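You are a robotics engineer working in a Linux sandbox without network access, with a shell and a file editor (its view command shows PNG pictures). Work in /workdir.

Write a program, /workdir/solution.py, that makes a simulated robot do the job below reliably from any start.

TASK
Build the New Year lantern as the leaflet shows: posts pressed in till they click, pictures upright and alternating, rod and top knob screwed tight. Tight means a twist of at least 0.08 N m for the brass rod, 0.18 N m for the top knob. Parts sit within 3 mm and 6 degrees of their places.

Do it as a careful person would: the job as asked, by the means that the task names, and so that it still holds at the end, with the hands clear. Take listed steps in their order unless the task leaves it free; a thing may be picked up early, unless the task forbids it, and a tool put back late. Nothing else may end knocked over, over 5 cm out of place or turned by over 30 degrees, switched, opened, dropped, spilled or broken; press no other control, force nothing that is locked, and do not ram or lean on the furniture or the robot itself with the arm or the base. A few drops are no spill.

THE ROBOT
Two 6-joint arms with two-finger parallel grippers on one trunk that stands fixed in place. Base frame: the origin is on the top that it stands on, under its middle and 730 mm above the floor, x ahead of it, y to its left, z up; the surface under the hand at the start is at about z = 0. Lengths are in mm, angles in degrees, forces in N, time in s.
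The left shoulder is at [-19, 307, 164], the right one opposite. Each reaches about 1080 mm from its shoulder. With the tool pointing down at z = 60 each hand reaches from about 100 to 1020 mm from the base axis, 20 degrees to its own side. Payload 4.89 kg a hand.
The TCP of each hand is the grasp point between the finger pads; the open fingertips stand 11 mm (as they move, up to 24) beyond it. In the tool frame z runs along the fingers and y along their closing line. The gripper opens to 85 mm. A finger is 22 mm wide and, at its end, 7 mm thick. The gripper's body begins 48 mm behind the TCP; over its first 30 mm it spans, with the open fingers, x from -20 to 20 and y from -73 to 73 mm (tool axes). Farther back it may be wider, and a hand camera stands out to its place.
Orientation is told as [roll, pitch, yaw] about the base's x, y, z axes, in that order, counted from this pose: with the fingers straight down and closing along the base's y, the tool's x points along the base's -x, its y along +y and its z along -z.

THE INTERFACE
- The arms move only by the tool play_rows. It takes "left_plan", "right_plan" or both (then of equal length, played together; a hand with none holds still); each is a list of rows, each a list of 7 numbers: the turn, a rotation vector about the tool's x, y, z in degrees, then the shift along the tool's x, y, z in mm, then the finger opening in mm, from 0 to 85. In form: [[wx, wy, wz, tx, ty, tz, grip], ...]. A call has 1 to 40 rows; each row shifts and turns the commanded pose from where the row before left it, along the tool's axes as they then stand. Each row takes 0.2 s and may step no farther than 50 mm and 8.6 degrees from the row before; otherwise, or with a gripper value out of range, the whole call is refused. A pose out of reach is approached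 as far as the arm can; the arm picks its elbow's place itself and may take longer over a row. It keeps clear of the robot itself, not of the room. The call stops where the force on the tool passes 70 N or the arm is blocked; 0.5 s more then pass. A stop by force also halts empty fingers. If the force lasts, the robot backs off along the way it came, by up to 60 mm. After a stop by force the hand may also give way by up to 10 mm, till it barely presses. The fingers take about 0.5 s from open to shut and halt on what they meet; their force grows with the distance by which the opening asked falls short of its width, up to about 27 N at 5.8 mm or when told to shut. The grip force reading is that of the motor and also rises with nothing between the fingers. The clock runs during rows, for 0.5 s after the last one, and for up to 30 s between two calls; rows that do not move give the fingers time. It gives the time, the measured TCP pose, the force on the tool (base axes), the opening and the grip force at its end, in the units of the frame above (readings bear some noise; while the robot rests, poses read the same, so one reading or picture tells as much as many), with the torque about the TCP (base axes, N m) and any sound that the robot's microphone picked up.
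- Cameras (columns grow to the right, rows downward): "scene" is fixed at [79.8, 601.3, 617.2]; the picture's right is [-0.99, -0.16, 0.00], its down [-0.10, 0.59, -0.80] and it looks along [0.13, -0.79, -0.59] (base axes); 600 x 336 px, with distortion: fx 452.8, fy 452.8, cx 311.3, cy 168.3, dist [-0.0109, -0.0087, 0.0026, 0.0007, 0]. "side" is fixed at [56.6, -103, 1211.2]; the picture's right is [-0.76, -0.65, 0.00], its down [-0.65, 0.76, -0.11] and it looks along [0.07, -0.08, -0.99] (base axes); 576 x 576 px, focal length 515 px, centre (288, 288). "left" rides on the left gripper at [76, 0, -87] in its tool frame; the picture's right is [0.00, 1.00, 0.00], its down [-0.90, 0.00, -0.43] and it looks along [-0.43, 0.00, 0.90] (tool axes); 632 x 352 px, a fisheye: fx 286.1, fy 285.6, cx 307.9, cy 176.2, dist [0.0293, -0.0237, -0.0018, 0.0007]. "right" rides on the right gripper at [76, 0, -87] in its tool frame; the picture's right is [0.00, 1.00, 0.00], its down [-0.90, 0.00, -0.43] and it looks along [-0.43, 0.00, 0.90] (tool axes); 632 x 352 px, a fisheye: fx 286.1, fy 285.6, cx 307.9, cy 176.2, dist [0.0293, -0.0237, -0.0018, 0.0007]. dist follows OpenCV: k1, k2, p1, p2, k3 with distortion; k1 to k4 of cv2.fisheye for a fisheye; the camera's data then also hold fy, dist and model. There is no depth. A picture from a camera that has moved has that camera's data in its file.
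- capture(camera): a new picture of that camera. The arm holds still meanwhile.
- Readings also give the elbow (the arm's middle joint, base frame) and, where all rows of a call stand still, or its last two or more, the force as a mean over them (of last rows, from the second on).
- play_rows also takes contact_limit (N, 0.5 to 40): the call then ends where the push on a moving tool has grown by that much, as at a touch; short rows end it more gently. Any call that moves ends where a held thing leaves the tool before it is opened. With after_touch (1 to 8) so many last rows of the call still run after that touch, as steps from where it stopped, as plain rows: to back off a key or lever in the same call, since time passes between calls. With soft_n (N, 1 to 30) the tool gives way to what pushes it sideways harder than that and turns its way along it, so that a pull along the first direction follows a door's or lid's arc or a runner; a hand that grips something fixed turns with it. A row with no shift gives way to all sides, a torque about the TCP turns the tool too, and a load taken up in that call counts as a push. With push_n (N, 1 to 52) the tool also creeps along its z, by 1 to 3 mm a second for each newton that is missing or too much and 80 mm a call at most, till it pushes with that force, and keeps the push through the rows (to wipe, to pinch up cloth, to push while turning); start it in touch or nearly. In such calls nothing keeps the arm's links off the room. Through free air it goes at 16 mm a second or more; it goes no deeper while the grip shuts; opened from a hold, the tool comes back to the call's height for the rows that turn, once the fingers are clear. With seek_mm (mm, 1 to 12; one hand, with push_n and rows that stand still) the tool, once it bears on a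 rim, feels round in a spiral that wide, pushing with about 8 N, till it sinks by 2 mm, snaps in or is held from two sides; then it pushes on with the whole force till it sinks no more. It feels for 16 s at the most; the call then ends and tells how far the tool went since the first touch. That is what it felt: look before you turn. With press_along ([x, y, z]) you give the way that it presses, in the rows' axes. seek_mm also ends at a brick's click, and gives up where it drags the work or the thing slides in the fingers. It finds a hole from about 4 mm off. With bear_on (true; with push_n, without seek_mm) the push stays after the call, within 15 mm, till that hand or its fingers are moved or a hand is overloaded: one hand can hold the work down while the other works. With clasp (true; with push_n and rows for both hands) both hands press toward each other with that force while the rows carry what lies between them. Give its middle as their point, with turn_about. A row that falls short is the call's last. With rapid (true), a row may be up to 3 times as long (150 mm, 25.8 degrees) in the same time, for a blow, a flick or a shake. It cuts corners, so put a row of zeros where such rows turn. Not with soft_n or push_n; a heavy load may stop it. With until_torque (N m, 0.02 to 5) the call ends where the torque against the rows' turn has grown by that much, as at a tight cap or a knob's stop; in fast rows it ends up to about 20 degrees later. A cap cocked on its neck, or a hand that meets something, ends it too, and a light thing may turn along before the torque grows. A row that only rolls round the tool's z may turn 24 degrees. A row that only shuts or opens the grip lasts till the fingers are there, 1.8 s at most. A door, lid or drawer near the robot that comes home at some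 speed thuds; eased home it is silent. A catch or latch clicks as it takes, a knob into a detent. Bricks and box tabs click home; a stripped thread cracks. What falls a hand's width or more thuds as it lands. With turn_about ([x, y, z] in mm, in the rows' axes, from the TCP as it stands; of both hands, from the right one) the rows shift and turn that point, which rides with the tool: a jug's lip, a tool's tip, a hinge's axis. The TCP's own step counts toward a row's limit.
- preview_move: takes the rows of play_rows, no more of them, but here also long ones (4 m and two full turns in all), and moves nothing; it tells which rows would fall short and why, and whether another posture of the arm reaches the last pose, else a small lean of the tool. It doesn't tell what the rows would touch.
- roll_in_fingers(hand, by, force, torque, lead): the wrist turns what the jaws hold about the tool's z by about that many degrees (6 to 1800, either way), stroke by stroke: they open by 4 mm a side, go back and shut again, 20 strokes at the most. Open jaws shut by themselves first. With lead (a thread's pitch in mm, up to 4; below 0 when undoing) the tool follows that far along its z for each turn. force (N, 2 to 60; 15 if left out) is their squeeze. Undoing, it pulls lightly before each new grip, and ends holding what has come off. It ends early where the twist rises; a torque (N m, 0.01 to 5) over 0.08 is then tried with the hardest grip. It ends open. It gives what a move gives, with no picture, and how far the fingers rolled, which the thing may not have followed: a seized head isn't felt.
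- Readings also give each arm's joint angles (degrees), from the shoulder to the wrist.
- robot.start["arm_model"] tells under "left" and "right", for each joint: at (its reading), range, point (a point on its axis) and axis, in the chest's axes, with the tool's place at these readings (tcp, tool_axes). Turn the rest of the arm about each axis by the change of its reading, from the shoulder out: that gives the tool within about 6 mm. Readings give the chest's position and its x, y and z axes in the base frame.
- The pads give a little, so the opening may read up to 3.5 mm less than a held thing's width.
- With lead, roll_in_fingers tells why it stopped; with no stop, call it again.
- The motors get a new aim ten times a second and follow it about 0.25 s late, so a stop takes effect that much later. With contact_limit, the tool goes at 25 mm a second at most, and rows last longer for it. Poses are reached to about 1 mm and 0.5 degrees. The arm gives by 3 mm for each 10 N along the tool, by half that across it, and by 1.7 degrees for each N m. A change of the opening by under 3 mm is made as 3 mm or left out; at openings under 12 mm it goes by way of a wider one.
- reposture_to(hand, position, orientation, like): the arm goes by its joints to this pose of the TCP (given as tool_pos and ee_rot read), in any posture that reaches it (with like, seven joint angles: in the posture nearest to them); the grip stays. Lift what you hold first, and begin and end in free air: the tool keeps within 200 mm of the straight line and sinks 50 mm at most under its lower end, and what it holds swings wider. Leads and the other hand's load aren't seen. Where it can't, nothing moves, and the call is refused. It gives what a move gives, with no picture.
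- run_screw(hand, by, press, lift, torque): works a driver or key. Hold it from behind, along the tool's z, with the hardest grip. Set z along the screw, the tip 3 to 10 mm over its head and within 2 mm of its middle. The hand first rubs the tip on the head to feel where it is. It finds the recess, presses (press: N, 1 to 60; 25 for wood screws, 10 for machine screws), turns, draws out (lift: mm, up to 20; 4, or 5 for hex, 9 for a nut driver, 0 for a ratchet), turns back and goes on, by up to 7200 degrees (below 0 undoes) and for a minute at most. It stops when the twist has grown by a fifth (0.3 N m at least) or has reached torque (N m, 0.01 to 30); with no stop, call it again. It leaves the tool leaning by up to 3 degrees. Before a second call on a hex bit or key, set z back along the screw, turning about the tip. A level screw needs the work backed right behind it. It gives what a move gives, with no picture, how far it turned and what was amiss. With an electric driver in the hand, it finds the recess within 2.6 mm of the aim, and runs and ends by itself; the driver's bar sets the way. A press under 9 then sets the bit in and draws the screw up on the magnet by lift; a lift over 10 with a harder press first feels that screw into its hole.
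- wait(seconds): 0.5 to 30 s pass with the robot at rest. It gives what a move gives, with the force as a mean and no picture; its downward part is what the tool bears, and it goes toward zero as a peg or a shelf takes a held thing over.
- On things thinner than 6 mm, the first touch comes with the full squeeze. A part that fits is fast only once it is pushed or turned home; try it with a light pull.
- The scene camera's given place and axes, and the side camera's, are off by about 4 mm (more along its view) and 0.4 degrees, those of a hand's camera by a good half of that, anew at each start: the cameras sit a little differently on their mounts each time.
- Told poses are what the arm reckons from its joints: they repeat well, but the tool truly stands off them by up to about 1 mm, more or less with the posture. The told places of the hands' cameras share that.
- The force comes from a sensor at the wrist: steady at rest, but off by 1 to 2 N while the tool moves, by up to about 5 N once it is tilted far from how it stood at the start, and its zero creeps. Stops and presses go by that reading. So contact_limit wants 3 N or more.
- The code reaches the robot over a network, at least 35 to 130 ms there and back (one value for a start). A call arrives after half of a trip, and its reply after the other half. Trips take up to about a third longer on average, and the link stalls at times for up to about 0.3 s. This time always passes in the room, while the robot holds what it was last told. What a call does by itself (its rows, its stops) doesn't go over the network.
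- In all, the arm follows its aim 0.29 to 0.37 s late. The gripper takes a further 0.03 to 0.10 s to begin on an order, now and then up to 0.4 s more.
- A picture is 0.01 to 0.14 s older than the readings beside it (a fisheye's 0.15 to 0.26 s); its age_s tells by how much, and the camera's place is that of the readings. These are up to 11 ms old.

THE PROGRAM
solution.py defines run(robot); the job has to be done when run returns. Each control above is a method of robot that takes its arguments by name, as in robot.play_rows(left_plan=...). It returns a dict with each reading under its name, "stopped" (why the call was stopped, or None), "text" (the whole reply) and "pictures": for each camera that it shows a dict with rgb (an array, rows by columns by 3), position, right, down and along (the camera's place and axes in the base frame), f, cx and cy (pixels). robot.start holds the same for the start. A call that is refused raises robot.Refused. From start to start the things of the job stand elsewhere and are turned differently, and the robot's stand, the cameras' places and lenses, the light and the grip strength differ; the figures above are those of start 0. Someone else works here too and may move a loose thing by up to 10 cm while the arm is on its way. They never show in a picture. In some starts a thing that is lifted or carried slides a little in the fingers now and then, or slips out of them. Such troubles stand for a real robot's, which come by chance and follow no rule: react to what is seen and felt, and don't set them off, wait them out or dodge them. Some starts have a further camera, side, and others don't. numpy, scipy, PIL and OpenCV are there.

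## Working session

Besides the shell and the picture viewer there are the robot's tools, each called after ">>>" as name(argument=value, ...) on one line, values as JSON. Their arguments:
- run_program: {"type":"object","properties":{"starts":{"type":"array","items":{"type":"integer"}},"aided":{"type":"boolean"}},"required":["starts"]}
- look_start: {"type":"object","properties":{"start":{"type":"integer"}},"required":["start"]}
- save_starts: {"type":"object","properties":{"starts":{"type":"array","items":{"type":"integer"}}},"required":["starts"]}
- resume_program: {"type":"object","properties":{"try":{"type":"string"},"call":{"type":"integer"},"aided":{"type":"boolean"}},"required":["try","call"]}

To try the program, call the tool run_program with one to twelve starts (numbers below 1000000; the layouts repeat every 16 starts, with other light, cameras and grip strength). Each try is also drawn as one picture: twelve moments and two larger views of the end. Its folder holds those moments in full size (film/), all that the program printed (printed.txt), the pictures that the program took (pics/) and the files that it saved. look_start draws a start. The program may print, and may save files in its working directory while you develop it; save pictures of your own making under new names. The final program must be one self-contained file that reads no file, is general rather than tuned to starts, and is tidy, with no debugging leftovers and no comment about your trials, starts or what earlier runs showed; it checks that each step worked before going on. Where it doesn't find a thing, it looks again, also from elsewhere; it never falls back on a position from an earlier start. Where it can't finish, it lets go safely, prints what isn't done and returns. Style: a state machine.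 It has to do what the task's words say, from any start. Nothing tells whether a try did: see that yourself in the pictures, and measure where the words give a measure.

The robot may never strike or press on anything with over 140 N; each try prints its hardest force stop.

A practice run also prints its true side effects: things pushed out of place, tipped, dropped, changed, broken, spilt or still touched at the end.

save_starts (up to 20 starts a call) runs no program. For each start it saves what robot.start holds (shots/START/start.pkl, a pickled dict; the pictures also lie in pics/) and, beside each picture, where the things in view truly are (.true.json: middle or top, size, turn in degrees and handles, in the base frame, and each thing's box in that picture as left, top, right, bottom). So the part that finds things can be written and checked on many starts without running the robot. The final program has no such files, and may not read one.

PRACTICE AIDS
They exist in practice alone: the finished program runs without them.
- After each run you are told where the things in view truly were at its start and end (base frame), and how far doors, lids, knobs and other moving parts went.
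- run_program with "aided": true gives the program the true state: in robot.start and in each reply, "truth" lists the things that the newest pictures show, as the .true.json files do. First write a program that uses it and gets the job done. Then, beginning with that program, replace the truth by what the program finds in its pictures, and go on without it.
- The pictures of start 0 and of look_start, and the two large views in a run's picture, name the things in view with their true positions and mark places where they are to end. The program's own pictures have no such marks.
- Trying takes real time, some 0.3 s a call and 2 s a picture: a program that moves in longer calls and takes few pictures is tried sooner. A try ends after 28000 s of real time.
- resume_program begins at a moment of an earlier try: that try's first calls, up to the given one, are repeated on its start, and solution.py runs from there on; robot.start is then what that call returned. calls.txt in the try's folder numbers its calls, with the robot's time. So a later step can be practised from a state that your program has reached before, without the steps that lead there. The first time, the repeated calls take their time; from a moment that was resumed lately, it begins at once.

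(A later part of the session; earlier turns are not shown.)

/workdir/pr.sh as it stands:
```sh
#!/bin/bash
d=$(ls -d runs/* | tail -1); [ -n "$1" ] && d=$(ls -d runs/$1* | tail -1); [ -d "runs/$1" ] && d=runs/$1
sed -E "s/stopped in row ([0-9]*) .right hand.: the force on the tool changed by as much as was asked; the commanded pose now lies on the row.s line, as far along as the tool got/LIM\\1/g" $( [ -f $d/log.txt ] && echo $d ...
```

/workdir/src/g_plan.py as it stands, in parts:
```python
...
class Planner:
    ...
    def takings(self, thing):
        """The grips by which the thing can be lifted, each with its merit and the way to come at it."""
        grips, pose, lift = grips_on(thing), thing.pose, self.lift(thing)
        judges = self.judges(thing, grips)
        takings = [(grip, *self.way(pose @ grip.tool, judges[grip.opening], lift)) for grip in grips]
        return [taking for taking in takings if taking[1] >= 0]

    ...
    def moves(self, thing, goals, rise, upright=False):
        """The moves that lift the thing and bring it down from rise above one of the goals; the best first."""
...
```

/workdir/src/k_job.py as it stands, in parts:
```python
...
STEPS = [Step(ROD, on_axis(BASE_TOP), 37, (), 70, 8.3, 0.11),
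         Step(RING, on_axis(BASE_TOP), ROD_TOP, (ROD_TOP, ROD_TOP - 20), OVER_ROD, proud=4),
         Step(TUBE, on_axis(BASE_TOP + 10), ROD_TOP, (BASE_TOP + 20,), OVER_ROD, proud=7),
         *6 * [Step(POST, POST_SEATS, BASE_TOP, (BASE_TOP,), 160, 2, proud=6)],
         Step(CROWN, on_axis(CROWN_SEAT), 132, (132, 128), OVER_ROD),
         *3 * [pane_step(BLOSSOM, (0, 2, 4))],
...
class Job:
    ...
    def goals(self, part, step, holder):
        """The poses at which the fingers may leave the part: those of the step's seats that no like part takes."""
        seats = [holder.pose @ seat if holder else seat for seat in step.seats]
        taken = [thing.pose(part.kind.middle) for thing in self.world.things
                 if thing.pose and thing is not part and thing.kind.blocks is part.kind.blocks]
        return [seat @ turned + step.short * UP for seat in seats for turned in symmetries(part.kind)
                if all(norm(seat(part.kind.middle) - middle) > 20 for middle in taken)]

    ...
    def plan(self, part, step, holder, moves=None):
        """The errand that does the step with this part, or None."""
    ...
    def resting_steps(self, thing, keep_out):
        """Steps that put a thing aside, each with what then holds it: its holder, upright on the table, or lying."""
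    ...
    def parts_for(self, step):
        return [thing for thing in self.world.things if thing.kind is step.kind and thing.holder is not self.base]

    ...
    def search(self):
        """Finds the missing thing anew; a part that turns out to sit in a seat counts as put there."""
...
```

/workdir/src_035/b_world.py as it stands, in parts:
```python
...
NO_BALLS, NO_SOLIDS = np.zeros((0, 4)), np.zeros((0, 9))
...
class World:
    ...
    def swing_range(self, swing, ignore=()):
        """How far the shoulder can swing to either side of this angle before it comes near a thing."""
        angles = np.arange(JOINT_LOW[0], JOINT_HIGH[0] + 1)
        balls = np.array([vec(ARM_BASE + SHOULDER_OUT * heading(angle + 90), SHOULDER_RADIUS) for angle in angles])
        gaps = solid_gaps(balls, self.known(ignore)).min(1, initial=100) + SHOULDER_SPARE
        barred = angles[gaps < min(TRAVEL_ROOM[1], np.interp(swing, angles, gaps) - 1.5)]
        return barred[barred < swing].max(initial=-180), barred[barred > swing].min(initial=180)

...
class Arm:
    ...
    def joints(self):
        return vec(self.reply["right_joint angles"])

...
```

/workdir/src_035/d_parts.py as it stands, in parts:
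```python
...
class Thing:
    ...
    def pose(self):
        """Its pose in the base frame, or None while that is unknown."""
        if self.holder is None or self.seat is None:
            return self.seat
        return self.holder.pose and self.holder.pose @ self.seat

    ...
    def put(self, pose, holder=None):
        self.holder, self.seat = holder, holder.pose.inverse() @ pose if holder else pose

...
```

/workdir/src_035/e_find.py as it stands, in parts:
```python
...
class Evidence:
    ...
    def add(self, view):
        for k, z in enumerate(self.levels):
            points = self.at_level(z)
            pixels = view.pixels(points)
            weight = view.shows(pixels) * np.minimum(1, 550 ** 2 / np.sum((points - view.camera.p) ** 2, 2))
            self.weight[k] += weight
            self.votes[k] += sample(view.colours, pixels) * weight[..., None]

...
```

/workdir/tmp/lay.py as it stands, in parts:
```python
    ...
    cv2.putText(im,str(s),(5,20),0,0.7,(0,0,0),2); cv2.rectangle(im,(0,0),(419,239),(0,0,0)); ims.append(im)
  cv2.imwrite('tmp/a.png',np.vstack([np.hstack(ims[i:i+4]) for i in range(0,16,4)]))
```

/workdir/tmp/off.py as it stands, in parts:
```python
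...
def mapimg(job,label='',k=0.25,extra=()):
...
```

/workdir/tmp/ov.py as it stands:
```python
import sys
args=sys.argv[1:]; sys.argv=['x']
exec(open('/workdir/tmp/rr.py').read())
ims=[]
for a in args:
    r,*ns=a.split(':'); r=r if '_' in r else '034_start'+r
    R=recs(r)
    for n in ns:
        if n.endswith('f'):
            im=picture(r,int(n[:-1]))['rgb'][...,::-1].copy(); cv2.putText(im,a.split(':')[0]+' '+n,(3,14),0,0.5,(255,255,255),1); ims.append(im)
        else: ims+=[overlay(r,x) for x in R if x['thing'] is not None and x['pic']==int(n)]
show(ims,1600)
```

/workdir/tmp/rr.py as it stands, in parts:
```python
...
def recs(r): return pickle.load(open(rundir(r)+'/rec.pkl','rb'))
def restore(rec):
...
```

```bash
cd /workdir; ./pr.sh 036_start40 210 | sed -n '/sh.* tube/,$p' | tail -n 130
```

```text
[257 855s]   see post ok q 0.70 tone 0.81 moved [-0.  -0.5  0. ] 0.0 err [-95.6 200.2 -67. ] yaw 0 tilt 90.0/0
[260 861s]   grasp post gap 14.1 F [-1.1  0.   0.7] off [ 0.4  0.1 -0.2]
[261 863s] bring cpu 148
[263 870s]   see post ok q 0.62 tone 0.57 moved [ 0.7 -0.8 -0.8] 13.2 err [109.3 219.9 -33.4] yaw 0 tilt 90.3/0
[264 872s] fit cpu 148
[265 876s]   lower [-0.7  0.5 -1.9] F [ 0.2 -0.6  2.7]
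[267 880s] check cpu 148
[268 880s]   see post ok q 0.70 tone 0.8 moved [3.4 4.2 0. ] 0.0 err [112.6 224.4 -67. ] yaw 0 tilt 90.0/0
[268 880s] next_step cpu 148
[268 880s] fetch cpu 188
[268 880s]   move post [ 454.1 -113.1    7. ] z [ 4. -6. -7.] to [517.5 -72.    7. ] z [ 7. -0. -7.] merit 1.27 w 14
[270 912s]   see post ok q 0.73 tone 0.66 moved [-0.2  0.1  0. ] 0.0 err [112.3 224.4 -67. ] yaw 0 tilt 90.0/0
[273 918s]   grasp post gap 14.1 F [ 1.   0.1 -0.4] off [ 0.3 -0.1  0.2]
[274 920s] bring cpu 188
[277 934s]   see post NO q 0.41 tone 0.32 moved [17.4 -0.5 -4.3] 0.0 err [223.1 315.3 -34.9] yaw 0 tilt 89.4/0
[277 934s]   see post ok q 0.59 tone 0.33 moved [ 0.7 -1.1 -0.6] -0.4 err [206.3 315.3 -31.8] yaw 0 tilt 90.0/0
[278 936s] fit cpu 188
[279 940s]   stop: stopped in row 19 (right hand): LIM F [2.  0.4 0.8] p [591.6 -71.8  26.9]
[279 940s]   lower [ 0.3 -0.2 -0.8] F [2.  0.4 0.8]
[281 944s] check cpu 188
[282 944s]   see post ok q 0.46 tone 0.4 moved [-0.9  3.3  0. ] 0.0 err [204.1 319.4 -67. ] yaw 0 tilt 90.0/0
[282 944s] next_step cpu 188
[282 944s] fetch cpu 229
[282 944s]   move post [516.6 -68.7   7. ] z [ 7.  0. -7.] to [517.5 -72.    7. ] z [ 7. -0. -7.] merit 1.27 w 14
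[284 975s]   see post ok q 0.64 tone 0.61 moved [ 0.4 -0.1  0. ] 0.0 err [204.6 319.8 -67. ] yaw 0 tilt 90.0/0
[287 982s]   grasp post gap 14.1 F [1.9 0.4 1.4] off [-0.2  0.2  0.1]
[288 983s] bring cpu 230
[290 984s]   see post NO q 0.44 tone 0.31 moved [18.2 -0.2 -4.3] -0.0 err [223.4 316.4 -35.8] yaw 0 tilt 89.7/0
[290 984s]   see post ok q 0.57 tone 0.31 moved [ 0.7 -0.9 -0.7] -179.8 err [206.  316.1 -32.8] yaw 0 tilt 90.1/0
[291 986s] fit cpu 230
[292 990s]   stop: stopped in row 19 (right hand): LIM F [1.  0.7 1.8] p [590.  -71.7  27. ]
[292 990s]   lower [-0.5 -0.2 -0.7] F [1.  0.7 1.8]
[294 994s] check cpu 230
[295 994s]   see post ok q 0.56 tone 0.48 moved [-2. -5.  0.] 0.0 err [203.  311.3 -67. ] yaw 0 tilt 90.0/0
[295 994s] next_step cpu 230
[295 994s] fetch cpu 271
[295 994s]   move post [515.5 -77.    7. ] z [ 7.  0. -7.] to [517.5 -72.    7. ] z [ 7. -0. -7.] merit 1.24 w 14
[297 1024s]   see post ok q 0.55 tone 0.46 moved [ 0.1 -0.1  0. ] 0.0 err [203.  311.3 -67. ] yaw 0 tilt 90.0/0
[300 1031s]   grasp post gap 14.1 F [0.8 0.8 1.2] off [-0.2  0.  -0.2]
[301 1032s] bring cpu 271
[303 1033s]   see post ok q 0.44 tone 0.34 moved [14.1 -0.5 -1.6] -89.9 err [219.1 315.7 -33.2] yaw 0 tilt 89.8/0
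[304 1035s] fit cpu 271
[305 1040s]   stop: stopped in row 19 (right hand): LIM F [1.8 0.2 2.3] p [577.5 -71.4  26.1]
[305 1040s]   lower [ 0.3 -0.1 -1.5] F [1.8 0.2 2.3]
[307 1043s] check cpu 271
[308 1043s]   see post ok q 0.47 tone 0.39 moved [-1.7  4.9  0. ] 0.0 err [203.2 322.5 -67. ] yaw 0 tilt 90.0/0
[308 1043s] next_step cpu 271
[308 1043s] fetch cpu 313
[308 1043s]   move post [515.8 -67.1   7. ] z [ 7.  0. -7.] to [517.5 -72.    7. ] z [ 7. -0. -7.] merit 1.27 w 14
[310 1075s]   see post ok q 0.66 tone 0.67 moved [-12.   -0.3   0. ] 0.0 err [191.3 321.8 -67. ] yaw 0 tilt 90.0/0
[313 1081s]   grasp post gap 14.1 F [1.  0.6 1.3] off [ 0.3 -0.1 -0. ]
[314 1083s] bring cpu 313
[316 1084s]   see post ok q 0.62 tone 0.31 moved [ 1.6 -0.3 -0.6] -9.3 err [206.8 315.6 -32.5] yaw 0 tilt 89.9/0
[317 1086s] fit cpu 313
[318 1090s]   stop: stopped in row 19 (right hand): LIM F [2.  0.2 1.8] p [589.7 -71.3  26.5]
[318 1090s]   lower [-0.9  0.5 -0.8] F [2.  0.2 1.8]
[320 1093s] check cpu 313
[321 1093s]   see post ok q 0.52 tone 0.43 moved [-2.3  4.   0. ] 0.0 err [202.7 320.1 -67. ] yaw 0 tilt 90.0/0
[321 1093s] next_step cpu 313
[321 1093s] fetch cpu 355
[321 1093s]   move post [515.2 -68.    7. ] z [ 7.  0. -7.] to [517.5 -72.    7. ] z [ 7. -0. -7.] merit 1.27 w 14
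[323 1125s]   see post ok q 0.66 tone 0.61 moved [0.2 0.3 0. ] 0.0 err [202.9 320.5 -67. ] yaw 0 tilt 90.0/0
[326 1131s]   grasp post gap 14.1 F [2.  0.7 0.7] off [-0.2 -0.3  0.1]
[327 1133s] bring cpu 355
[329 1134s]   see post ok q 0.52 tone 0.3 moved [ 1.5 -0.4 -1. ] -180.0 err [206.4 315.5 -31.8] yaw 0 tilt 89.3/0
[330 1136s] fit cpu 355
[331 1140s]   stop: stopped in row 19 (right hand): LIM F [ 1.7 -0.2  1.7] p [590.7 -71.6  27. ]
[331 1140s]   lower [0.7 0.1 0. ] F [ 1.7 -0.2  1.7]
[333 1144s] check cpu 355
[334 1144s]   see post ok q 0.54 tone 0.49 moved [-1.4 -5.4  0. ] 0.0 err [203.6 310.5 -67. ] yaw 0 tilt 90.0/0
[334 1144s] next_step cpu 355
[334 1144s] fetch cpu 394
[334 1144s]   move post [516.1 -77.4   7. ] z [ 7. -0. -7.] to [517.5 -72.    7. ] z [ 7. -0. -7.] merit 1.25 w 14
[336 1175s]   see post ok q 0.50 tone 0.45 moved [ 0.1 -0.2  0. ] 0.0 err [203.7 310.4 -67. ] yaw 0 tilt 90.0/0
[339 1181s]   grasp post gap 13.4 F [1.5 1.  1.2] off [ 0.1  0.1 -0.1]
[340 1182s] bring cpu 395
[342 1184s]   see post ok q 0.64 tone 0.33 moved [ 1.8 -0.9 -1.1] 0.2 err [206.8 315.9 -33. ] yaw 0 tilt 90.0/0
[343 1185s] fit cpu 395
[344 1190s]   stop: stopped in row 19 (right hand): LIM F [2.2 0.4 1.7] p [589.9 -72.   26.5]
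[344 1190s]   lower [-0.  -0.3 -1.1] F [2.2 0.4 1.7]
[346 1193s] check cpu 395
[347 1193s]   see post ok q 0.52 tone 0.43 moved [-1.3 -0.1  0. ] 0.0 err [203.7 316.4 -67. ] yaw 0 tilt 90.0/0
[347 1193s] next_step cpu 395
[347 1193s] fetch cpu 434
[347 1193s]   move post [516.2 -72.1   7. ] z [ 7.  0. -7.] to [517.5 -72.    7. ] z [ 7. -0. -7.] merit 1.27 w 14
[349 1224s]   see post ok q 0.55 tone 0.45 moved [-0.1 -0.   0. ] 0.0 err [203.6 316.3 -67. ] yaw 0 tilt 90.0/0
[352 1230s]   grasp post gap 13.4 F [1.4 0.2 1.2] off [-0.1  0.2  0.2]
[353 1232s] bring cpu 434
[355 1233s]   see post ok q 0.47 tone 0.3 moved [16.9 -0.8 -3.4] -12.2 err [222.1 315.6 -35.6] yaw 0 tilt 90.2/0
[356 1235s] fit cpu 434
[357 1240s]   lower [-0.3  0.  -2.7] F [1.3 0.8 1.2]
[359 1243s] check cpu 434
[360 1243s]   see post ok q 0.45 tone 0.38 moved [-6.1 -0.4  0. ] 0.0 err [198.9 316.9 -67. ] yaw 0 tilt 90.0/0
[360 1243s] next_step cpu 434
[360 1243s] fetch cpu 473
[360 1243s]   move post [511.4 -72.4   7. ] z [ 7.  0. -7.] to [517.5 -72.    7. ] z [ 7. -0. -7.] merit 1.26 w 14
[362 1274s]   see post ok q 0.61 tone 0.47 moved [-10.3  -0.1   0. ] 0.0 err [188.6 316.8 -67. ] yaw 0 tilt 90.0/0
[365 1280s]   grasp post gap 13.4 F [2.3 1.2 2.2] off [ 0.2 -0.1  0.2]
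[366 1282s] bring cpu 473
[368 1283s]   see post ok q 0.57 tone 0.33 moved [ 1.   0.1 -1.3] 3.4 err [206.6 315.9 -32.7] yaw 0 tilt 89.8/0
[369 1285s] fit cpu 473
[370 1289s]   stop: stopped in row 19 (right hand): LIM F [1.7 0.7 2.2] p [590.1 -72.3  27.2]
[370 1289s]   lower [-0.8 -0.4 -1.1] F [1.7 0.7 2.2]
[372 1292s] check cpu 473
[373 1292s]   see post ok q 0.55 tone 0.45 moved [-2.1  0.4  0. ] 0.0 err [202.9 316.4 -67. ] yaw 0 tilt 90.0/0
[373 1292s] next_step cpu 473
[373 1292s] fetch cpu 512
[373 1292s]   move post [515.4 -71.6   7. ] z [ 7.  0. -7.] to [517.5 -72.    7. ] z [ 7. -0. -7.] merit 1.27 w 14
[375 1324s]   see post ok q 0.53 tone 0.45 moved [-0.9 -0.1  0. ] 0.0 err [202.  316.4 -67. ] yaw 0 tilt 90.0/0
[378 1330s]   grasp post gap 13.4 F [0.9 0.3 1.4] off [-0.2  0.2 -0.1]
[379 1331s] bring cpu 512
[381 1332s]   see post NO q 0.38 tone 0.34 moved [21.1  0.2 -5.6] -0.1 err [225.8 315.3 -37.8] yaw 0 tilt 90.2/0
[381 1332s]   see post ok q 0.55 tone 0.32 moved [ 0.8 -0.8 -0.3] 0.1 err [205.5 314.9 -32.8] yaw 0 tilt 90.5/0
[382 1334s] fit cpu 512
[383 1338s]   stop: stopped in row 19 (right hand): LIM F [1.2 0.7 1.5] p [589.4 -71.1  26.5]
[383 1338s]   lower [-0.8  0.4 -0.8] F [1.2 0.7 1.5]
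[385 1342s] check cpu 512
[386 1342s]   see post ok q 0.56 tone 0.41 moved [-1.5  0.9  0. ] 0.0 err [203.5 317.4 -67. ] yaw 0 tilt 90.0/0
[386 1342s] next_step cpu 512
[386 1342s] recover cpu 551
[386 1342s] resume cpu 551
[386 1342s] tidy cpu 551
[388 1376s]   see rack ok q 0.63 tone None moved [-4.9  0.9  0. ] -0.0 
[388 1376s]   see blossom pane ok q 1.00 tone 0.79 moved [-0.1 -0.3  0. ] 0.1 err [-0.7  0.6 -0. ] yaw -1 tilt 0.2/0
[391 1385s]   grasp blossom pane gap 3.8 F [ 1.4 -0.1  0.5] off [-0.2 -0.3 -0.2]
[395 1394s]   see rack ok q 0.64 tone None moved [-1.1  1.4  0. ] 0.3 
[395 1394s] tidy cpu 552
[395 1394s] finish cpu 552
runs/036_start40
397 1397.7 s capture
```

```bash
cd /workdir && ./pr.sh 036_start38 210 > tmp/l38.txt; grep -n -E "stock|site|Trouble|move base|calibrate" tmp/l38.txt | head -40; grep -n -A14 "move jade" tmp/l38.txt | tail -n 15; sed -n '/top knob cannot/,$p' tmp/l38.txt | head -40
```

```text
3:[26 54s]   stock roof 426,-674 0.69; crown 422,-214 0.76; base 310,-434 0.66; rack 222,-222 0.41; stand 246,-694 0.48; shade 22,-290 0.62; light 154,-918 0.42; jade  494,-818 0.79; top k 34,-786 0.69
11:[35 87s]   site [ 432. -432.    0.] 1.16
13:[35 87s]   move base [ 308.7 -433.8    0. ] z [ -0.   3. -10.] to [ 432. -432.    0.] z [  2.  -1. -10.] merit 1.25 w 8
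22:[47 143s] calibrate cpu 58
24:[62 174s]   calibrate q 0.67 mount [ 2.1  0.5 -3.4] [ 1. -2.  2.] err [ 86.8 -23.   -0.5] yaw -2 tilt 0.0/0
34:[70 194s] Trouble: the base is not where it was
87:[122 490s] Trouble: the shade tube slipped out of the fingers
130:[168 618s] Trouble: the post is not where it was
270:[301 947s] Trouble: the crown slipped out of the fingers
424:[451 1319s] Trouble: the top knob cannot be taken as it seems to lie
433:[461 1356s] Trouble: the top knob cannot be taken as it seems to lie
442:[463 1389s] Trouble: the top knob cannot be taken as it seems to lie
451:[465 1426s] Trouble: the top knob cannot be taken as it seems to lie
460:[467 1455s] Trouble: the top knob cannot be taken as it seems to lie
469:[469 1486s] Trouble: the top knob cannot be taken as it seems to lie
478:[471 1517s] Trouble: the top knob cannot be taken as it seems to lie
487:[473 1548s] Trouble: the top knob cannot be taken as it seems to lie
496:[475 1579s] Trouble: the top knob cannot be taken as it seems to lie
505:[477 1610s] Trouble: the top knob cannot be taken as it seems to lie
514:[479 1641s] Trouble: the top knob cannot be taken as it seems to lie
523:[481 1672s] Trouble: the top knob cannot be taken as it seems to lie
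532:[483 1703s] Trouble: the top knob cannot be taken as it seems to lie
404:[433 1283s]   move jade ring [ 494. -818.    0.] z [ -2.  -1. -10.] to [ 341.3 -405.7  182. ] z [  2.  -1. -10.] merit 1.25 w 30
405-[435 1290s]   see jade ring ok q 0.90 tone 0.56 moved [1.  1.6 0. ] 0.0 err [ 0.  -0.4  0. ] yaw 0 tilt 0.0/0
406-[438 1296s]   grasp jade ring gap 28.1 F [-0.7  0.7 -0.3] off [-0.5 -0.   0.1]
407-[439 1298s] bring cpu 159
408-[441 1302s]   see jade ring ok q 0.76 tone 0.99 moved [-0.  -0.3 -0.4] 0.0 err [ 1.  -0.2 -0.2] yaw 0 tilt 0.2/1
409-[441 1302s]   see jade ring ok q 0.84 tone 0.99 moved [-0.4 -0.3 -0.1] 0.0 err [ 0.6 -0.2  0.1] yaw 0 tilt 0.2/1
410-[441 1302s]   see base ok q 0.79 tone None moved [-0.3  0.3  0. ] 0.1 err [ 0.   1.5 -0.5] yaw -0 tilt 0.0/0
411-[443 1306s] fit cpu 159
412-[444 1308s]   stop: stopped in row 9 (right hand): LIM F [-1.3 -0.7  0.4] p [ 338.8 -404.8  228.1]
413-[444 1308s]   lower [-0.1 -0.7 18. ] F [-1.3 -0.7  0.4]
414-[446 1311s]   stop: stopped in row 5 (right hand): LIM F [-2.   0.3  0. ] p [ 337.9 -403.1  229.3]
415-[446 1311s]   lower [-0.3  0.8 19.2] F [-2.   0.3  0. ]
416-[448 1316s]   stop: stopped in row 16 (right hand): LIM F [-1.2 -0.3 -0.3] p [ 339.  -405.2  210.6]
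417-[448 1316s]   lower [ 0.7 -0.6  0.5] F [-1.2 -0.3 -0.3]
418-[450 1319s] check cpu 159
[451 1319s] Trouble: the top knob cannot be taken as it seems to lie
[451 1319s] recover cpu 159
[451 1319s] search cpu 159
[461 1356s]   cand top knob 1.20 q 0.76 tone 0.72 at [  34.7 -784.8   14. ] z [0. 0. 1.] 
[461 1356s]   cand top knob 1.11 q 0.88 tone 0.71 at [  37.6 -783.5   20. ] z [0.  0.1 1. ] 
[461 1356s]   cand top knob 0.95 q 0.55 tone 0.69 at [  36.2 -782.8   13.7] z [-0.8  0.6  0. ] 
[461 1356s] resume cpu 204
[461 1356s] next_step cpu 204
[461 1356s] unblock cpu 204
[461 1356s] Trouble: the top knob cannot be taken as it seems to lie
[461 1356s] recover cpu 208
[461 1356s] search cpu 208
[463 1389s]   cand top knob 1.51 q 0.96 tone 0.93 at [  35.6 -786.    14. ] z [0. 0. 1.] 
[463 1389s]   cand top knob 0.83 q 0.48 tone 0.71 at [  40.  -784.7   13.7] z [ 0.4 -0.9  0. ] 
[463 1389s]   cand top knob 0.82 q 0.45 tone 0.73 at [  38.8 -782.8   13.7] z [-0.7  0.7  0. ] 
[463 1389s] resume cpu 251
[463 1389s] next_step cpu 251
[463 1389s] unblock cpu 251
[463 1389s] Trouble: the top knob cannot be taken as it seems to lie
[463 1389s] recover cpu 255
[463 1389s] search cpu 255
[465 1426s]   cand top knob 1.36 q 0.85 tone 0.85 at [  35.2 -784.3   14. ] z [0. 0. 1.] 
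[465 1426s]   cand top knob 1.30 q 0.82 tone 0.86 at [  35.3 -784.3   14. ] z [0. 0. 1.] 
[465 1426s]   cand top knob 1.15 q 0.83 tone 0.89 at [  29.3 -783.9   11.5] z [ 0.1 -0.   1. ] 
[465 1426s] resume cpu 298
[465 1426s] next_step cpu 298
[465 1426s] unblock cpu 298
[465 1426s] Trouble: the top knob cannot be taken as it seems to lie
[465 1426s] recover cpu 302
[465 1426s] search cpu 302
[467 1455s]   cand top knob 1.30 q 0.83 tone 0.85 at [  35.8 -784.3   14. ] z [0. 0. 1.] 
[467 1455s]   cand top knob 1.26 q 0.79 tone 0.85 at [  35.9 -784.3   14. ] z [0. 0. 1.] 
[467 1455s]   cand top knob 1.16 q 0.85 tone 0.88 at [  29.6 -784.    11.3] z [ 0.1 -0.   1. ] 
[467 1455s] resume cpu 343
[467 1455s] next_step cpu 343
[467 1455s] unblock cpu 343
[467 1455s] Trouble: the top knob cannot be taken as it seems to lie
[467 1455s] recover cpu 348
[467 1455s] search cpu 348
[469 1486s]   cand top knob 1.32 q 0.82 tone 0.86 at [  35.6 -784.7   14. ] z [0. 0. 1.] 
```

```bash
cd /workdir && sed -n 1,75p tmp/l38.txt; ./pr.sh 036_start40 200 > tmp/l40.txt; grep -n Trouble tmp/l40.txt
```

```text
[0 0s] wake cpu 0
[8 8s] survey cpu 0
[26 54s]   stock roof 426,-674 0.69; crown 422,-214 0.76; base 310,-434 0.66; rack 222,-222 0.41; stand 246,-694 0.48; shade 22,-290 0.62; light 154,-918 0.42; jade  494,-818 0.79; top k 34,-786 0.69
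[26 54s] clear_rack cpu 29
[28 71s]   see rack ok q 0.68 tone None moved [-2.3  2.2  0. ] -0.2 
[28 71s]   see blossom pane ok q 0.64 tone 0.7 moved [ 0.2 -0.2  0. ] 0.1 err [-1.   2.2 -0. ] yaw 0 tilt 0.0/0
[31 79s]   grasp blossom pane gap 4.1 F [-0.6 -0.4  0.6] off [-0.  -0.2 -0.1]
[35 87s]   see rack ok q 0.65 tone None moved [ 2.6 -1.   0. ] 0.1 
[35 87s] clear_rack cpu 29
[35 87s] place_base cpu 29
[35 87s]   site [ 432. -432.    0.] 1.16
[35 87s] fetch cpu 57
[35 87s]   move base [ 308.7 -433.8    0. ] z [ -0.   3. -10.] to [ 432. -432.    0.] z [  2.  -1. -10.] merit 1.25 w 8
[37 121s]   see base ok q 0.41 tone 0.84 moved [0.2 2.2 0. ] 0.0 err [ 0.9  1.5 -0.5] yaw 0 tilt 0.0/0
[40 127s]   grasp base gap 7.8 F [-1.9  0.1  0.4] off [-0.3  0.1 -0.2]
[41 129s] bring cpu 58
[43 135s] fit cpu 58
[44 139s]   stop: stopped in row 18 (right hand): LIM F [-0.1 -0.2 -2.6] p [ 428.9 -430.8   54.3]
[44 139s]   lower [ 0.4 -0.3  0.1] F [-0.1 -0.2 -2.6]
[46 143s] check cpu 58
[47 143s]   see base ok q 0.61 tone 0.94 moved [-0.4 -2.6  0. ] 5.8 err [-0.4 -2.6 -0.5] yaw 0 tilt 0.0/0
[47 143s] calibrate cpu 58
[62 174s]   see base ok q 0.54 tone 0.94 moved [-0.6  0.2  0. ] 0.1 err [ 86.  -25.4  -0.5] yaw -2 tilt 0.0/0
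[62 174s]   calibrate q 0.67 mount [ 2.1  0.5 -3.4] [ 1. -2.  2.] err [ 86.8 -23.   -0.5] yaw -2 tilt 0.0/0
[62 174s] next_step cpu 59
[62 174s] fetch cpu 60
[62 174s]   move rod [ 263.9 -751.1    5. ] z [  0.   0. -10.] to [ 431.8 -432.    34. ] z [  0.   0. -10.] merit 1.30 w 14
[64 179s]   see stand ok q 0.61 tone None moved [2.4 0.9 0. ] 0.3 
[64 179s]   see rod ok q 0.67 tone 0.95 moved [0. 0. 0.] 0.0 err [ 0.5 -0.2  0.5] yaw 0 tilt 0.0/0
[67 185s]   grasp rod gap 14.1 F [-0.5  0.2  0.4] off [ 0.1 -0.1 -0.1]
[68 187s] bring cpu 60
[70 194s]   see rod ok q 0.47 tone 0.9 moved [ 0.2 -0.1 -7.2] 0.0 err [ 0.7 -0.4 -6.6] yaw 0 tilt 0.1/0
[70 194s]   see base NO q 0.03 tone 0.34 moved [-1.  -1.4  0. ] -3.3 err [ 85.8 -24.4  -0.5] yaw -5 tilt 0.0/0
[70 194s] Trouble: the base is not where it was
[70 194s] recover cpu 60
[70 194s] search cpu 60
[76 208s]   cand base 1.30 q 0.87 tone 0.73 at [ 344.1 -408.4   18.5] z [0. 0. 1.] err [-0.9  0.6 -0.5] yaw -0 tilt 0.0/0
[76 208s]   cand base 1.30 q 0.87 tone 0.73 at [ 344.1 -408.4   18.5] z [0. 0. 1.] err [-0.9  0.6 -0.5] yaw -0 tilt 0.0/0
[76 208s]   cand base 1.30 q 0.87 tone 0.73 at [ 344.1 -408.4   18.5] z [0. 0. 1.] err [-0.9  0.6 -0.5] yaw -0 tilt 0.0/0
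[82 227s]   cand base 1.26 q 0.84 tone 0.72 at [ 344.5 -408.7   18.5] z [0. 0. 1.] err [-0.5  0.3 -0.5] yaw 0 tilt 0.0/0
[82 227s]   cand base 1.25 q 0.84 tone 0.72 at [ 344.5 -408.7   18.5] z [0. 0. 1.] err [-0.5  0.3 -0.5] yaw 0 tilt 0.0/0
[82 227s]   cand base 1.25 q 0.84 tone 0.72 at [ 344.5 -408.7   18.5] z [0. 0. 1.] err [-0.5  0.3 -0.5] yaw 0 tilt 0.0/0
[82 227s] resume cpu 77
[82 227s] next_step cpu 77
[82 227s] fetch cpu 77
[82 227s]   move rod [ 351.3 -358.6   46.9] z [ -0.  -0. -10.] to [ 344.5 -408.7   34. ] z [  0.  -0. -10.] merit 1.30 w 14
[82 227s] bring cpu 77
[84 239s]   see rod ok q 0.71 tone 0.79 moved [0.1 0.1 0.1] -0.0 err [ 0.4 -0.7 -6.1] yaw 0 tilt 0.2/0
[84 239s]   see rod ok q 0.73 tone 0.77 moved [ 0.2  0.2 -0. ] -0.0 err [ 0.4 -0.7 -6.2] yaw 0 tilt 0.2/0
[84 239s]   see base ok q 0.96 tone 0.9 moved [-0.4  0.5  0. ] 0.0 err [-0.9  0.8 -0.5] yaw 0 tilt 0.0/0
[86 246s]   lower [ 0.4 -0.3 -6.1] F [-0.2  0.1 -0.2]
[88 248s]   see rod ok q 0.81 tone 0.89 moved [ 0.1  0.2 -0.1] 0.0 err [-0.1 -0.4 -0.8] yaw 0 tilt 0.5/0
[90 252s] fit cpu 77
[91 254s]   lower [ 0.2 -0.6 -1.1] F [-1.2 -2.7  1.9]
[91 254s] tighten cpu 77
[92 315s]   screw None [ 341.4 -408.2  172.2] {'right_torque': [0.02, -0.06, -0.01], 'right_finger_gap': 21.5, 'fingers rolled': 1050.0}
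[93 383s]   screw None [ 341.1 -407.4  167.4] {'right_torque': [-0.01, -0.09, -0.03], 'right_finger_gap': 21.5, 'fingers rolled': 1080.0}
[94 403s]   screw the twist at the wrist rose to the torque asked for [ 341.1 -406.7  167. ] {'right_torque': [-0.03, -0.07, -0.01], 'right_finger_gap': 21.5, 'fingers rolled': 19.0}
[96 406s] check cpu 77
[97 406s]   see base ok q 0.91 tone None moved [-3.1  1.5  0. ] -7.0 err [-0.   0.3 -0.5] yaw 0 tilt 0.0/0
[97 406s]   see rod ok q 0.82 tone 0.59 moved [ 0.3  0.3 -0.4] 0.0 err [ 0.4  0.2 -1.2] yaw 0 tilt 0.3/0
[97 406s]   check rod True -0.4
[97 406s] next_step cpu 77
[97 406s] fetch cpu 78
[97 406s]   move light ring [ 154. -918.    0.] z [ 6. -6. -5.] to [ 341.  -406.7   25.7] z [-3.  8. -5.] merit 1.28 w 58
[100 418s]   see light ring ok q 0.94 tone 0.86 moved [4.9 1.7 0. ] 0.0 err [-0.1  0.7  0. ] yaw 0 tilt 0.0/0
[103 424s]   grasp light ring gap 57.0 F [ 0.6 -1.7  0.6] off [ 0.3  0.2 -0.2]
[104 426s] bring cpu 78
[107 436s]   see light ring ok q 0.78 tone 0.65 moved [-0.6  0.3 -0. ] -0.0 err [-0.2 -1.1 -0.5] yaw 0 tilt 0.1/0
[107 436s]   see light ring ok q 0.76 tone 0.64 moved [-0.6  0.4 -0. ] -0.0 err [-0.3 -1.  -0.5] yaw 0 tilt 0.1/0
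[107 436s]   see base ok q 0.73 tone None moved [ 0.2 -3.3  0. ] -0.2 err [ 0.2 -2.9 -0.5] yaw -0 tilt 0.0/0
[108 438s] fit cpu 79
[110 451s]   stop: stopped in row 17 (right hand): LIM F [-2.2  0.   1.1] p [ 345.4 -415.5   46.6]
[110 451s]   lower [ 0.8 -1.   0.4] F [-2.2  0.   1.1]
[112 454s] check cpu 79
111:[142 530s] Trouble: the post slipped out of the fingers
139:[172 612s] Trouble: the post is not where it was
178:[207 706s] Trouble: the post slipped out of the fingers
202:[241 788s] Trouble: the post did not click
```

View /workdir/runs/036_start38/film.png

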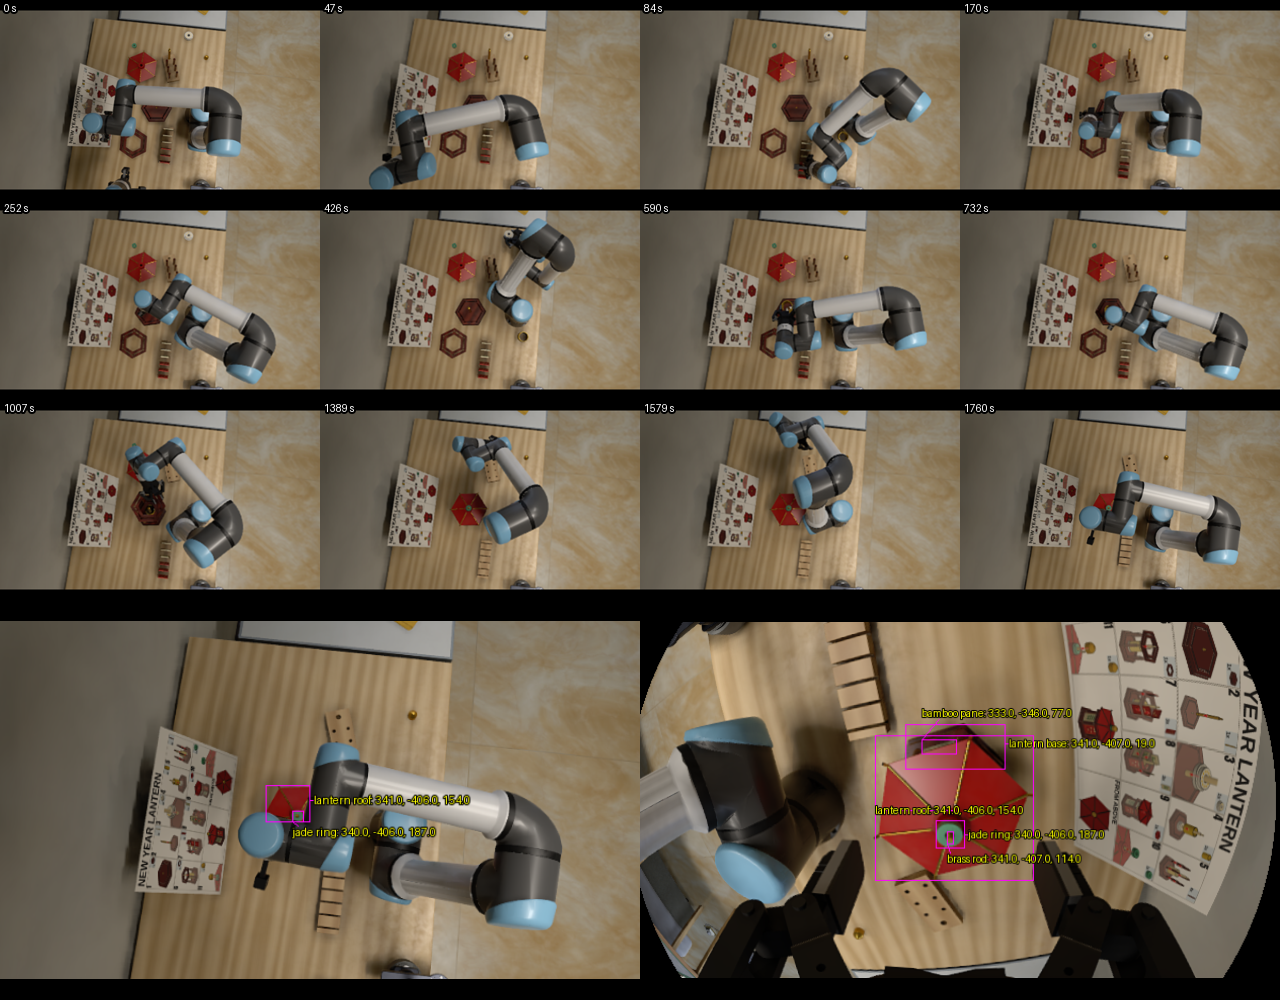

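```bash
cd /workdir && cat > tmp/moved.py <<'E'
import glob,re,os
for d in sorted(glob.glob('runs/0[23]*')):
    f=d+'/log.txt' if os.path.exists(d+'/log.txt') else d+'/printed.txt'
    if not os.path.exists(f): continue
    L=open(f).read().split('\n'); seen=set()
    for i,l in enumerate(L):
        m=re.search(r'see (.*?) (NO|ok) .* err \[\s*(\S+)\s+(\S+)\s+(\S+?)\s*\]',l)
        if m and m[1] not in seen and 'post' not in m[1]:
            x,y,z=map(float,m.groups()[2:]); mv=re.search(r'moved \[\s*(\S+)\s+(\S+)',l)
            dx,dy=x-float(mv[1]),y-float(mv[2])
            if 15<(dx*dx+dy*dy)**.5<130 and abs(z)<2:
                seen.add(m[1]); print(d[5:],l[:14],m[1],m[2],round(dx),round(dy))
E
python tmp/moved.py | tail -n 50; sed -n '104,215p' tmp/l40.txt | cut -c1-170
```

```text
034_start1 [304 918s]   s bamboo pane NO 36 -8
034_start12 [37 129s]   se base ok 26 -34
034_start6 [437 1230s]    roof NO 13 -54
034_start7 [157 558s]   s shade tube NO -16 9
035_start17 [387 1096s]    bamboo pane NO 36 -14
036_start33 [372 1116s]    bamboo pane NO 34 -11
036_start38 [62 174s]   se base ok 87 -26
[134 502s]   move post [ 227.7 -579.    10. ] z [  0.   0. -10.] to [ 371.  -387.1   17.7] z [  0.   0. -10.] merit 1.24 w 14
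[136 515s]   see stand ok q 0.46 tone None moved [ 1.1 -0.1  0. ] 0.3 
[136 515s]   see post ok q 0.59 tone 0.7 moved [0. 0. 0.] 0.0 err [42.8 -6.9 -0.5] yaw 0 tilt 0.0/0
[139 521s]   grasp post gap 14.1 F [0.7 0.7 0.4] off [ 0.1 -0.1 -0.1]
[140 523s] bring cpu 72
[141 529s]   stop: stopped in row 27 (right hand): the held thing left the tool F [ 0.1  0.2 -0.2] p [ 319.9 -503.6  256.3]
[141 529s]    heard: thud
[142 530s] Trouble: the post slipped out of the fingers
[142 530s] recover cpu 72
[142 530s] search cpu 72
[148 541s]   cand post 1.56 q 0.82 tone 0.77 at [ 359.2 -457.4    7. ] z [0.6 0.8 0. ] err [166.2  74.6 -62. ] yaw 0 tilt 90.0/0
[148 541s]   cand post 1.56 q 0.83 tone 0.78 at [ 359.2 -456.9    9.5] z [0.6 0.8 0.1] err [166.2  75.1 -59.5] yaw 0 tilt 84.2/0
[148 541s]   cand post 1.56 q 0.82 tone 0.77 at [ 359.2 -457.4    7. ] z [0.6 0.8 0. ] err [166.2  74.6 -62. ] yaw 0 tilt 90.0/0
[154 555s]   cand post 1.58 q 0.80 tone 0.81 at [ 358.9 -457.5    7. ] z [0.6 0.8 0. ] err [165.9  74.5 -62. ] yaw 0 tilt 90.0/0
[154 555s]   cand post 1.58 q 0.79 tone 0.81 at [ 358.9 -457.5    7. ] z [0.6 0.8 0. ] err [165.9  74.5 -62. ] yaw 0 tilt 90.0/0
[154 555s]   cand post 1.58 q 0.79 tone 0.81 at [ 358.9 -457.5    7. ] z [0.6 0.8 0. ] err [165.9  74.5 -62. ] yaw 0 tilt 90.0/0
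[154 555s] resume cpu 76
[154 555s] next_step cpu 76
[154 555s] fetch cpu 80
[154 555s]   move post [ 321.1 -502.1    7. ] z [-3. -4. -9.] to [ 228.8 -578.9   10. ] z [-8. -3. -5.] merit 0.13 w 14
[156 569s]   see post ok q 0.76 tone 0.92 moved [0.3 0.2 0. ] 0.0 err [166.1  74.9 -62. ] yaw 0 tilt 90.0/0
[159 575s]   grasp post gap 14.1 F [ 0.7 -0.3  0.1] off [ 0.2  0.  -0. ]
[160 577s] bring cpu 80
[164 592s]   see post ok q 0.35 tone 0.5 moved [ -0.1  -0.5 -10.3] -0.0 err [43.4 -7.4 22.8] yaw 0 tilt 0.5/0
[164 592s]   see stand ok q 0.66 tone None moved [-3.3  0.1  0. ] 0.1 
[166 595s] fit cpu 81
[167 599s]   stop: stopped in row 15 (right hand): LIM F [ 0.4 -1.7 -0.5] p [ 245.2 -571.4   56.3]
[167 599s]   lower [-0.3 -0.2  1.1] F [ 0.4 -1.7 -0.5]
[169 602s] check cpu 81
[170 602s]   see stand ok q 0.57 tone None moved [ 0.2 -0.1  0. ] -0.9 
[170 602s] next_step cpu 81
[170 602s] fetch cpu 85
[170 602s]   move post [ 225.9 -579.3   10. ] z [  0.   0. -10.] to [ 371.  -387.1   17.7] z [  0.   0. -10.] merit 1.24 w 14
[172 612s]   see stand ok q 0.40 tone None moved [1.1 0.  0. ] -0.7 
[172 612s]   see post NO q 0.09 tone 0.22 moved [0. 0. 0.] 0.0 err [41.2 -7.6 -0.5] yaw 0 tilt 0.0/0
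[172 612s] Trouble: the post is not where it was
[172 612s] recover cpu 85
[172 612s] search cpu 85
[178 623s]   cand post 1.21 q 0.48 tone 0.82 at [ 320.2 -593.2    7. ] z [-0.9 -0.5  0. ] err [134.2 -21.2 -62. ] yaw 0 tilt 90.0/0
[178 623s]   cand post 1.16 q 0.59 tone 0.76 at [ 320.7 -593.5    7. ] z [0.8 0.5 0. ] err [134.7 -21.5 -62. ] yaw 0 tilt 90.0/0
[178 623s]   cand post 1.07 q 0.45 tone 0.84 at [ 320.8 -594.2   11. ] z [-0.9 -0.5 -0.1] err [134.8 -22.2 -58. ] yaw 0 tilt 97.0/0
[184 640s]   cand post 1.34 q 0.70 tone 0.76 at [ 301.6 -605.1    7. ] z [0.8 0.6 0. ] err [115.6 -33.1 -62. ] yaw 0 tilt 90.0/0
[184 640s]   cand post 1.10 q 0.56 tone 0.72 at [ 302.6 -606.8    7. ] z [0.9 0.5 0. ] err [116.6 -34.8 -62. ] yaw 0 tilt 90.0/0
[184 640s]   cand post 0.95 q 0.47 tone 0.74 at [ 318.4 -594.     7. ] z [-0.8 -0.6  0. ] err [132.4 -22.  -62. ] yaw 0 tilt 90.0/0
[184 640s] resume cpu 88
[184 640s] next_step cpu 88
[184 640s] fetch cpu 92
[184 640s]   move post [ 177.9 -610.1   10. ] z [  0.   0. -10.] to [ 371.  -387.1   17.7] z [  0.   0. -10.] merit 1.28 w 14
[186 649s]   see stand ok q 0.47 tone None moved [ 0.7 -0.2  0. ] -1.2 
[186 649s]   see post ok q 0.56 tone 0.82 moved [0. 0. 0.] 0.0 err [ 0.3  1.2 -0.5] yaw 0 tilt 0.0/0
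[189 655s]   grasp post gap 14.1 F [ 0.3 -0.1  0.1] off [ 0.  -0.3  0.1]
[190 657s] bring cpu 92
[193 667s]   see post ok q 0.79 tone 0.87 moved [-0.2 -0.2  0.3] -0.0 err [ 0.8 -0.1 -0.2] yaw 0 tilt 0.1/0
[193 667s]   see post ok q 0.70 tone 0.85 moved [-0.3 -0.4  0. ] -0.0 err [ 0.9 -0.3 -0.5] yaw 0 tilt 0.2/0
[193 667s]   see base ok q 0.68 tone None moved [-0.2 -0.1  0. ] 0.1 err [-0.6  0.7 -0.5] yaw -1 tilt 0.0/0
[194 669s] fit cpu 92
[195 673s]   stop: stopped in row 13 (right hand): LIM F [-0.3 -0.3  0.7] p [ 371.  -386.8  109.3]
[195 673s]   lower [ 0.4 -0.1 -1.6] F [-0.3 -0.3  0.7]
[196 675s]   stop: stopped in row 5 (right hand): LIM F [ 1.9 -0.9 -0.3] p [ 371.  -387.2  107.9]
[196 675s]    heard: snap
[196 675s]   lower [ 0.4 -0.5 -3. ] F [ 1.9 -0.9 -0.3]
[198 678s] check cpu 92
[199 678s]   see base ok q 0.63 tone None moved [-0.6 -0.2  0. ] 0.4 err [-0.2  0.5 -0.5] yaw -0 tilt 0.0/0
[199 678s]   see post ok q 0.70 tone 0.93 moved [-0.   0.1 -0.8] -0.0 err [-0.1  0.2 -0.6] yaw 0 tilt 0.4/0
[199 678s]   check post True -0.8
[199 678s] next_step cpu 93
[199 678s] fetch cpu 95
[199 678s]   move post [ 237.3 -541.4   10. ] z [ -2.   2. -10.] to [ 369.  -266.4   17.7] z [  3.  -1. -10.] merit 1.23 w 14
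[201 690s]   see stand ok q 0.43 tone None moved [1.  0.4 0. ] 2.7 
[201 690s]   see post ok q 0.60 tone 0.83 moved [0. 0. 0.] 0.0 err [42.7 -7.4 -0.5] yaw 0 tilt 0.0/0
[204 696s]   grasp post gap 14.1 F [-1.1  0.  -0.2] off [-0.2 -0.  -0. ]
[205 698s] bring cpu 96
[206 704s]   stop: stopped in row 30 (right hand): the held thing left the tool F [ 0.6  0.3 -1. ] p [ 348.8 -429.7  288.1]
[206 704s]    heard: thud
[207 706s] Trouble: the post slipped out of the fingers
[207 706s] recover cpu 96
[207 706s] search cpu 96
[213 716s]   cand post 1.52 q 0.79 tone 0.75 at [ 280.7 -560.8    7. ] z [-0.5 -0.9  0. ] err [ 87.7 -28.8 -62. ] yaw 0 tilt 90.0/0
[213 716s]   cand post 1.52 q 0.79 tone 0.75 at [ 280.7 -560.7    7. ] z [-0.5 -0.9  0. ] err [ 87.7 -28.7 -62. ] yaw 0 tilt 90.0/0
[213 716s]   cand post 1.52 q 0.79 tone 0.75 at [ 280.7 -560.8    7. ] z [-0.5 -0.9  0. ] err [ 87.7 -28.8 -62. ] yaw 0 tilt 90.0/0
[219 728s]   cand post 1.45 q 0.63 tone 0.85 at [ 281.2 -561.1    7. ] z [-0.5 -0.9  0. ] err [ 88.2 -29.1 -62. ] yaw 0 tilt 90.0/0
[219 728s]   cand post 1.45 q 0.63 tone 0.85 at [ 281.2 -561.1    7. ] z [-0.5 -0.9  0. ] err [ 88.2 -29.1 -62. ] yaw 0 tilt 90.0/0
[219 728s]   cand post 1.44 q 0.62 tone 0.85 at [ 281.2 -561.1    7. ] z [-0.5 -0.9  0. ] err [ 88.2 -29.1 -62. ] yaw 0 tilt 90.0/0
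[219 728s] resume cpu 99
[219 728s] next_step cpu 99
[219 728s] fetch cpu 101
[219 728s]   move post [ 307.8 -508.9    7. ] z [ 3.  6. -7.] to [ 369.  -266.4   17.7] z [ 5. -5. -7.] merit 0.88 w 14
[221 734s]   see post ok q 0.70 tone 0.85 moved [ 0.1 -1.3  0. ] 0.0 err [ 88.3 -30.3 -62. ] yaw 0 tilt 90.0/0
[224 740s]   grasp post gap 13.4 F [1.3 0.3 1.4] off [-0.3  0.   0. ]
[225 742s] bring cpu 101
[229 759s]   see post ok q 0.30 tone 0.8 moved [  9.1  -8.9 -12.2] 0.0 err [  7.5 111.9  22.4] yaw 0 tilt 0.4/0
[229 759s]   see base ok q 0.66 tone None moved [ 0.  -0.1  0. ] -0.1 err [-0.2  0.4 -0.5] yaw -0 tilt 0.0/0
[230 761s] fit cpu 101
[231 764s]   lower [ 0.2 -0.2 -2.4] F [1.6 0.3 0.2]
[232 766s]   stop: stopped in row 4 (right hand): LIM F [ 1.7 -0.3  0.5] p [ 346.2 -243.8   65. ]
[232 766s]   lower [ 0.1 -0.3 -3. ] F [ 1.7 -0.3  0.5]
[234 769s] press cpu 101
[237 778s]   lower [  0.1  -0.4 -12. ] F [ 0.2  0.1 -0.3]
[241 788s] Trouble: the post did not click
[241 788s] recover cpu 101
[242 790s]    heard: thud
[242 790s] search cpu 101
[248 800s]   cand post 1.60 q 0.81 tone 0.79 at [ 275.1 -186.7    7. ] z [-0.8  0.6  0. ] err [-95.9 201.3 -67. ] yaw 0 tilt 90.0/0
[248 800s]   cand post 1.59 q 0.80 tone 0.79 at [ 275.1 -186.7    7. ] z [-0.8  0.6  0. ] err [-95.9 201.3 -67. ] yaw 0 tilt 90.0/0
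[248 800s]   cand post 1.18 q 0.63 tone 0.78 at [ 222.6 -149.9    7. ] z [ 0.9 -0.5  0. ] err [-148.4  238.1  -67. ] yaw 0 tilt 90.0/0
[254 815s]   cand post 1.45 q 0.62 tone 0.86 at [ 275.4 -187.3    7. ] z [-0.8  0.6  0. ] err [-95.6 200.7 -67. ] yaw 0 tilt 90.0/0
[254 815s]   cand post 1.45 q 0.62 tone 0.86 at [ 275.4 -187.3    7. ] z [-0.8  0.6  0. ] err [-95.6 200.7 -67. ] yaw 0 tilt 90.0/0
[254 815s]   cand post 1.45 q 0.62 tone 0.86 at [ 275.4 -187.3    7. ] z [-0.8  0.6  0. ] err [-95.6 200.7 -67. ] yaw 0 tilt 90.0/0
[254 815s] resume cpu 105
[254 815s] next_step cpu 105
[254 815s] fetch cpu 147
[254 815s]   move post [ 320.8 -224.2    7. ] z [-4.  3. -9.] to [ 450.8 -117.3    7. ] z [ 2. -4. -9.] merit 1.04 w 14
```

```bash
cd /workdir && cat > tmp/t40.py <<'E'
import sys; sys.argv=['x']
exec(open('/workdir/tmp/rr.py').read())
R=recs('036_start40'); r=[x for x in R if x['state']=='next_step' and x['calls']==282][0]
job=restore(r); job.stage=job.next_step
step=STEPS[job.built]
for part in job.parts_for(step): print(np.round(part.pose.p),round(part.pose.tilt),part.holder and part.holder.kind.name, len(job.planner.takings(part)), len(job.moves(part,step,job.base)))
print(job.world.swing_range(job.arm.joints[0]), job.arm.joints)
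part=[p for p in job.parts_for(step) if p.pose.p[0]>500][0]
for st,holder in job.resting_steps(part,NO_SOLIDS):
    mv=job.moves(part,st,holder); goals=job.goals(part,st,holder)
    start=(part.holder,part.seat); part.put(goals[0] if goals else part.pose,holder); after=job.moves(part,step,job.base); part.holder,part.seat=start
    print(holder and holder.kind.name,np.round(st.seats[0].p),round(st.seats[0].tilt),len(goals),len(mv),mv and round(mv[0].merit,2),bool(mv and job.plan(part,st,holder)),len(after),after and round(after[0].merit,2))
cv2.imwrite('tmp/a.png',mapimg(job))
E
python tmp/t40.py; python tmp/ov.py 036_start40:164:229:164f:229f
```

```text
[ 194. -532.   10.] 0 stand 26 1008
[517. -69.   7.] 90 None 12 0
[ 187. -571.   10.] 0 stand 47 2100
[ 253. -638.    7.] 90 None 0 0
(np.float64(-104.0), np.float64(180.0)) [ 31.1  30.9   0.  124.8 196.2 111.9  23.6]
stand [-21.  60.  10.] 0 0 0 [] False 0 []
stand [21. 60. 10.] 0 24 0 [] False 2070 1.23
stand [-21.  20.  10.] 0 0 0 [] False 0 []
stand [21. 20. 10.] 0 24 0 [] False 3525 1.27
stand [-21. -20.  10.] 0 24 0 [] False 2519 1.27
stand [ 21. -20.  10.] 0 24 0 [] False 4922 1.27
None [552. -72.   0.] 0 24 0 [] False 2410 1.23
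None [ 516. -120.    0.] 0 24 0 [] False 4200 1.27
None [ 480. -168.    0.] 0 24 0 [] False 4747 1.27
None [ 600. -108.    0.] 0 24 0 [] False 938 1.13
None [540. -12.   0.] 0 24 0 [] False 3688 1.23
None [ 420. -180.    0.] 0 24 0 [] False 5944 1.27
None [ 312. -168.    0.] 0 24 0 [] False 6056 1.27
None [336. 132.   0.] 0 24 0 [] False 6472 1.27
None [634. -72.   7.] 90 288 46 1.27 True 172 1.28
None [ 586. -108.    7.] 90 288 42 1.24 True 66 1.0
None [ 538. -168.    7.] 90 288 49 1.22 True 32 0.93
None [658. -12.   7.] 90 288 58 1.27 True 172 1.28
None [250.  24.   7.] 90 288 59 1.24 True 7 0.21
None [598.   0.   7.] 90 288 72 1.26 True 202 1.28
None [694. -60.   7.] 90 288 38 1.27 True 158 1.28
None [ 370. -168.    7.] 90 288 73 1.24 True 7 0.44
```

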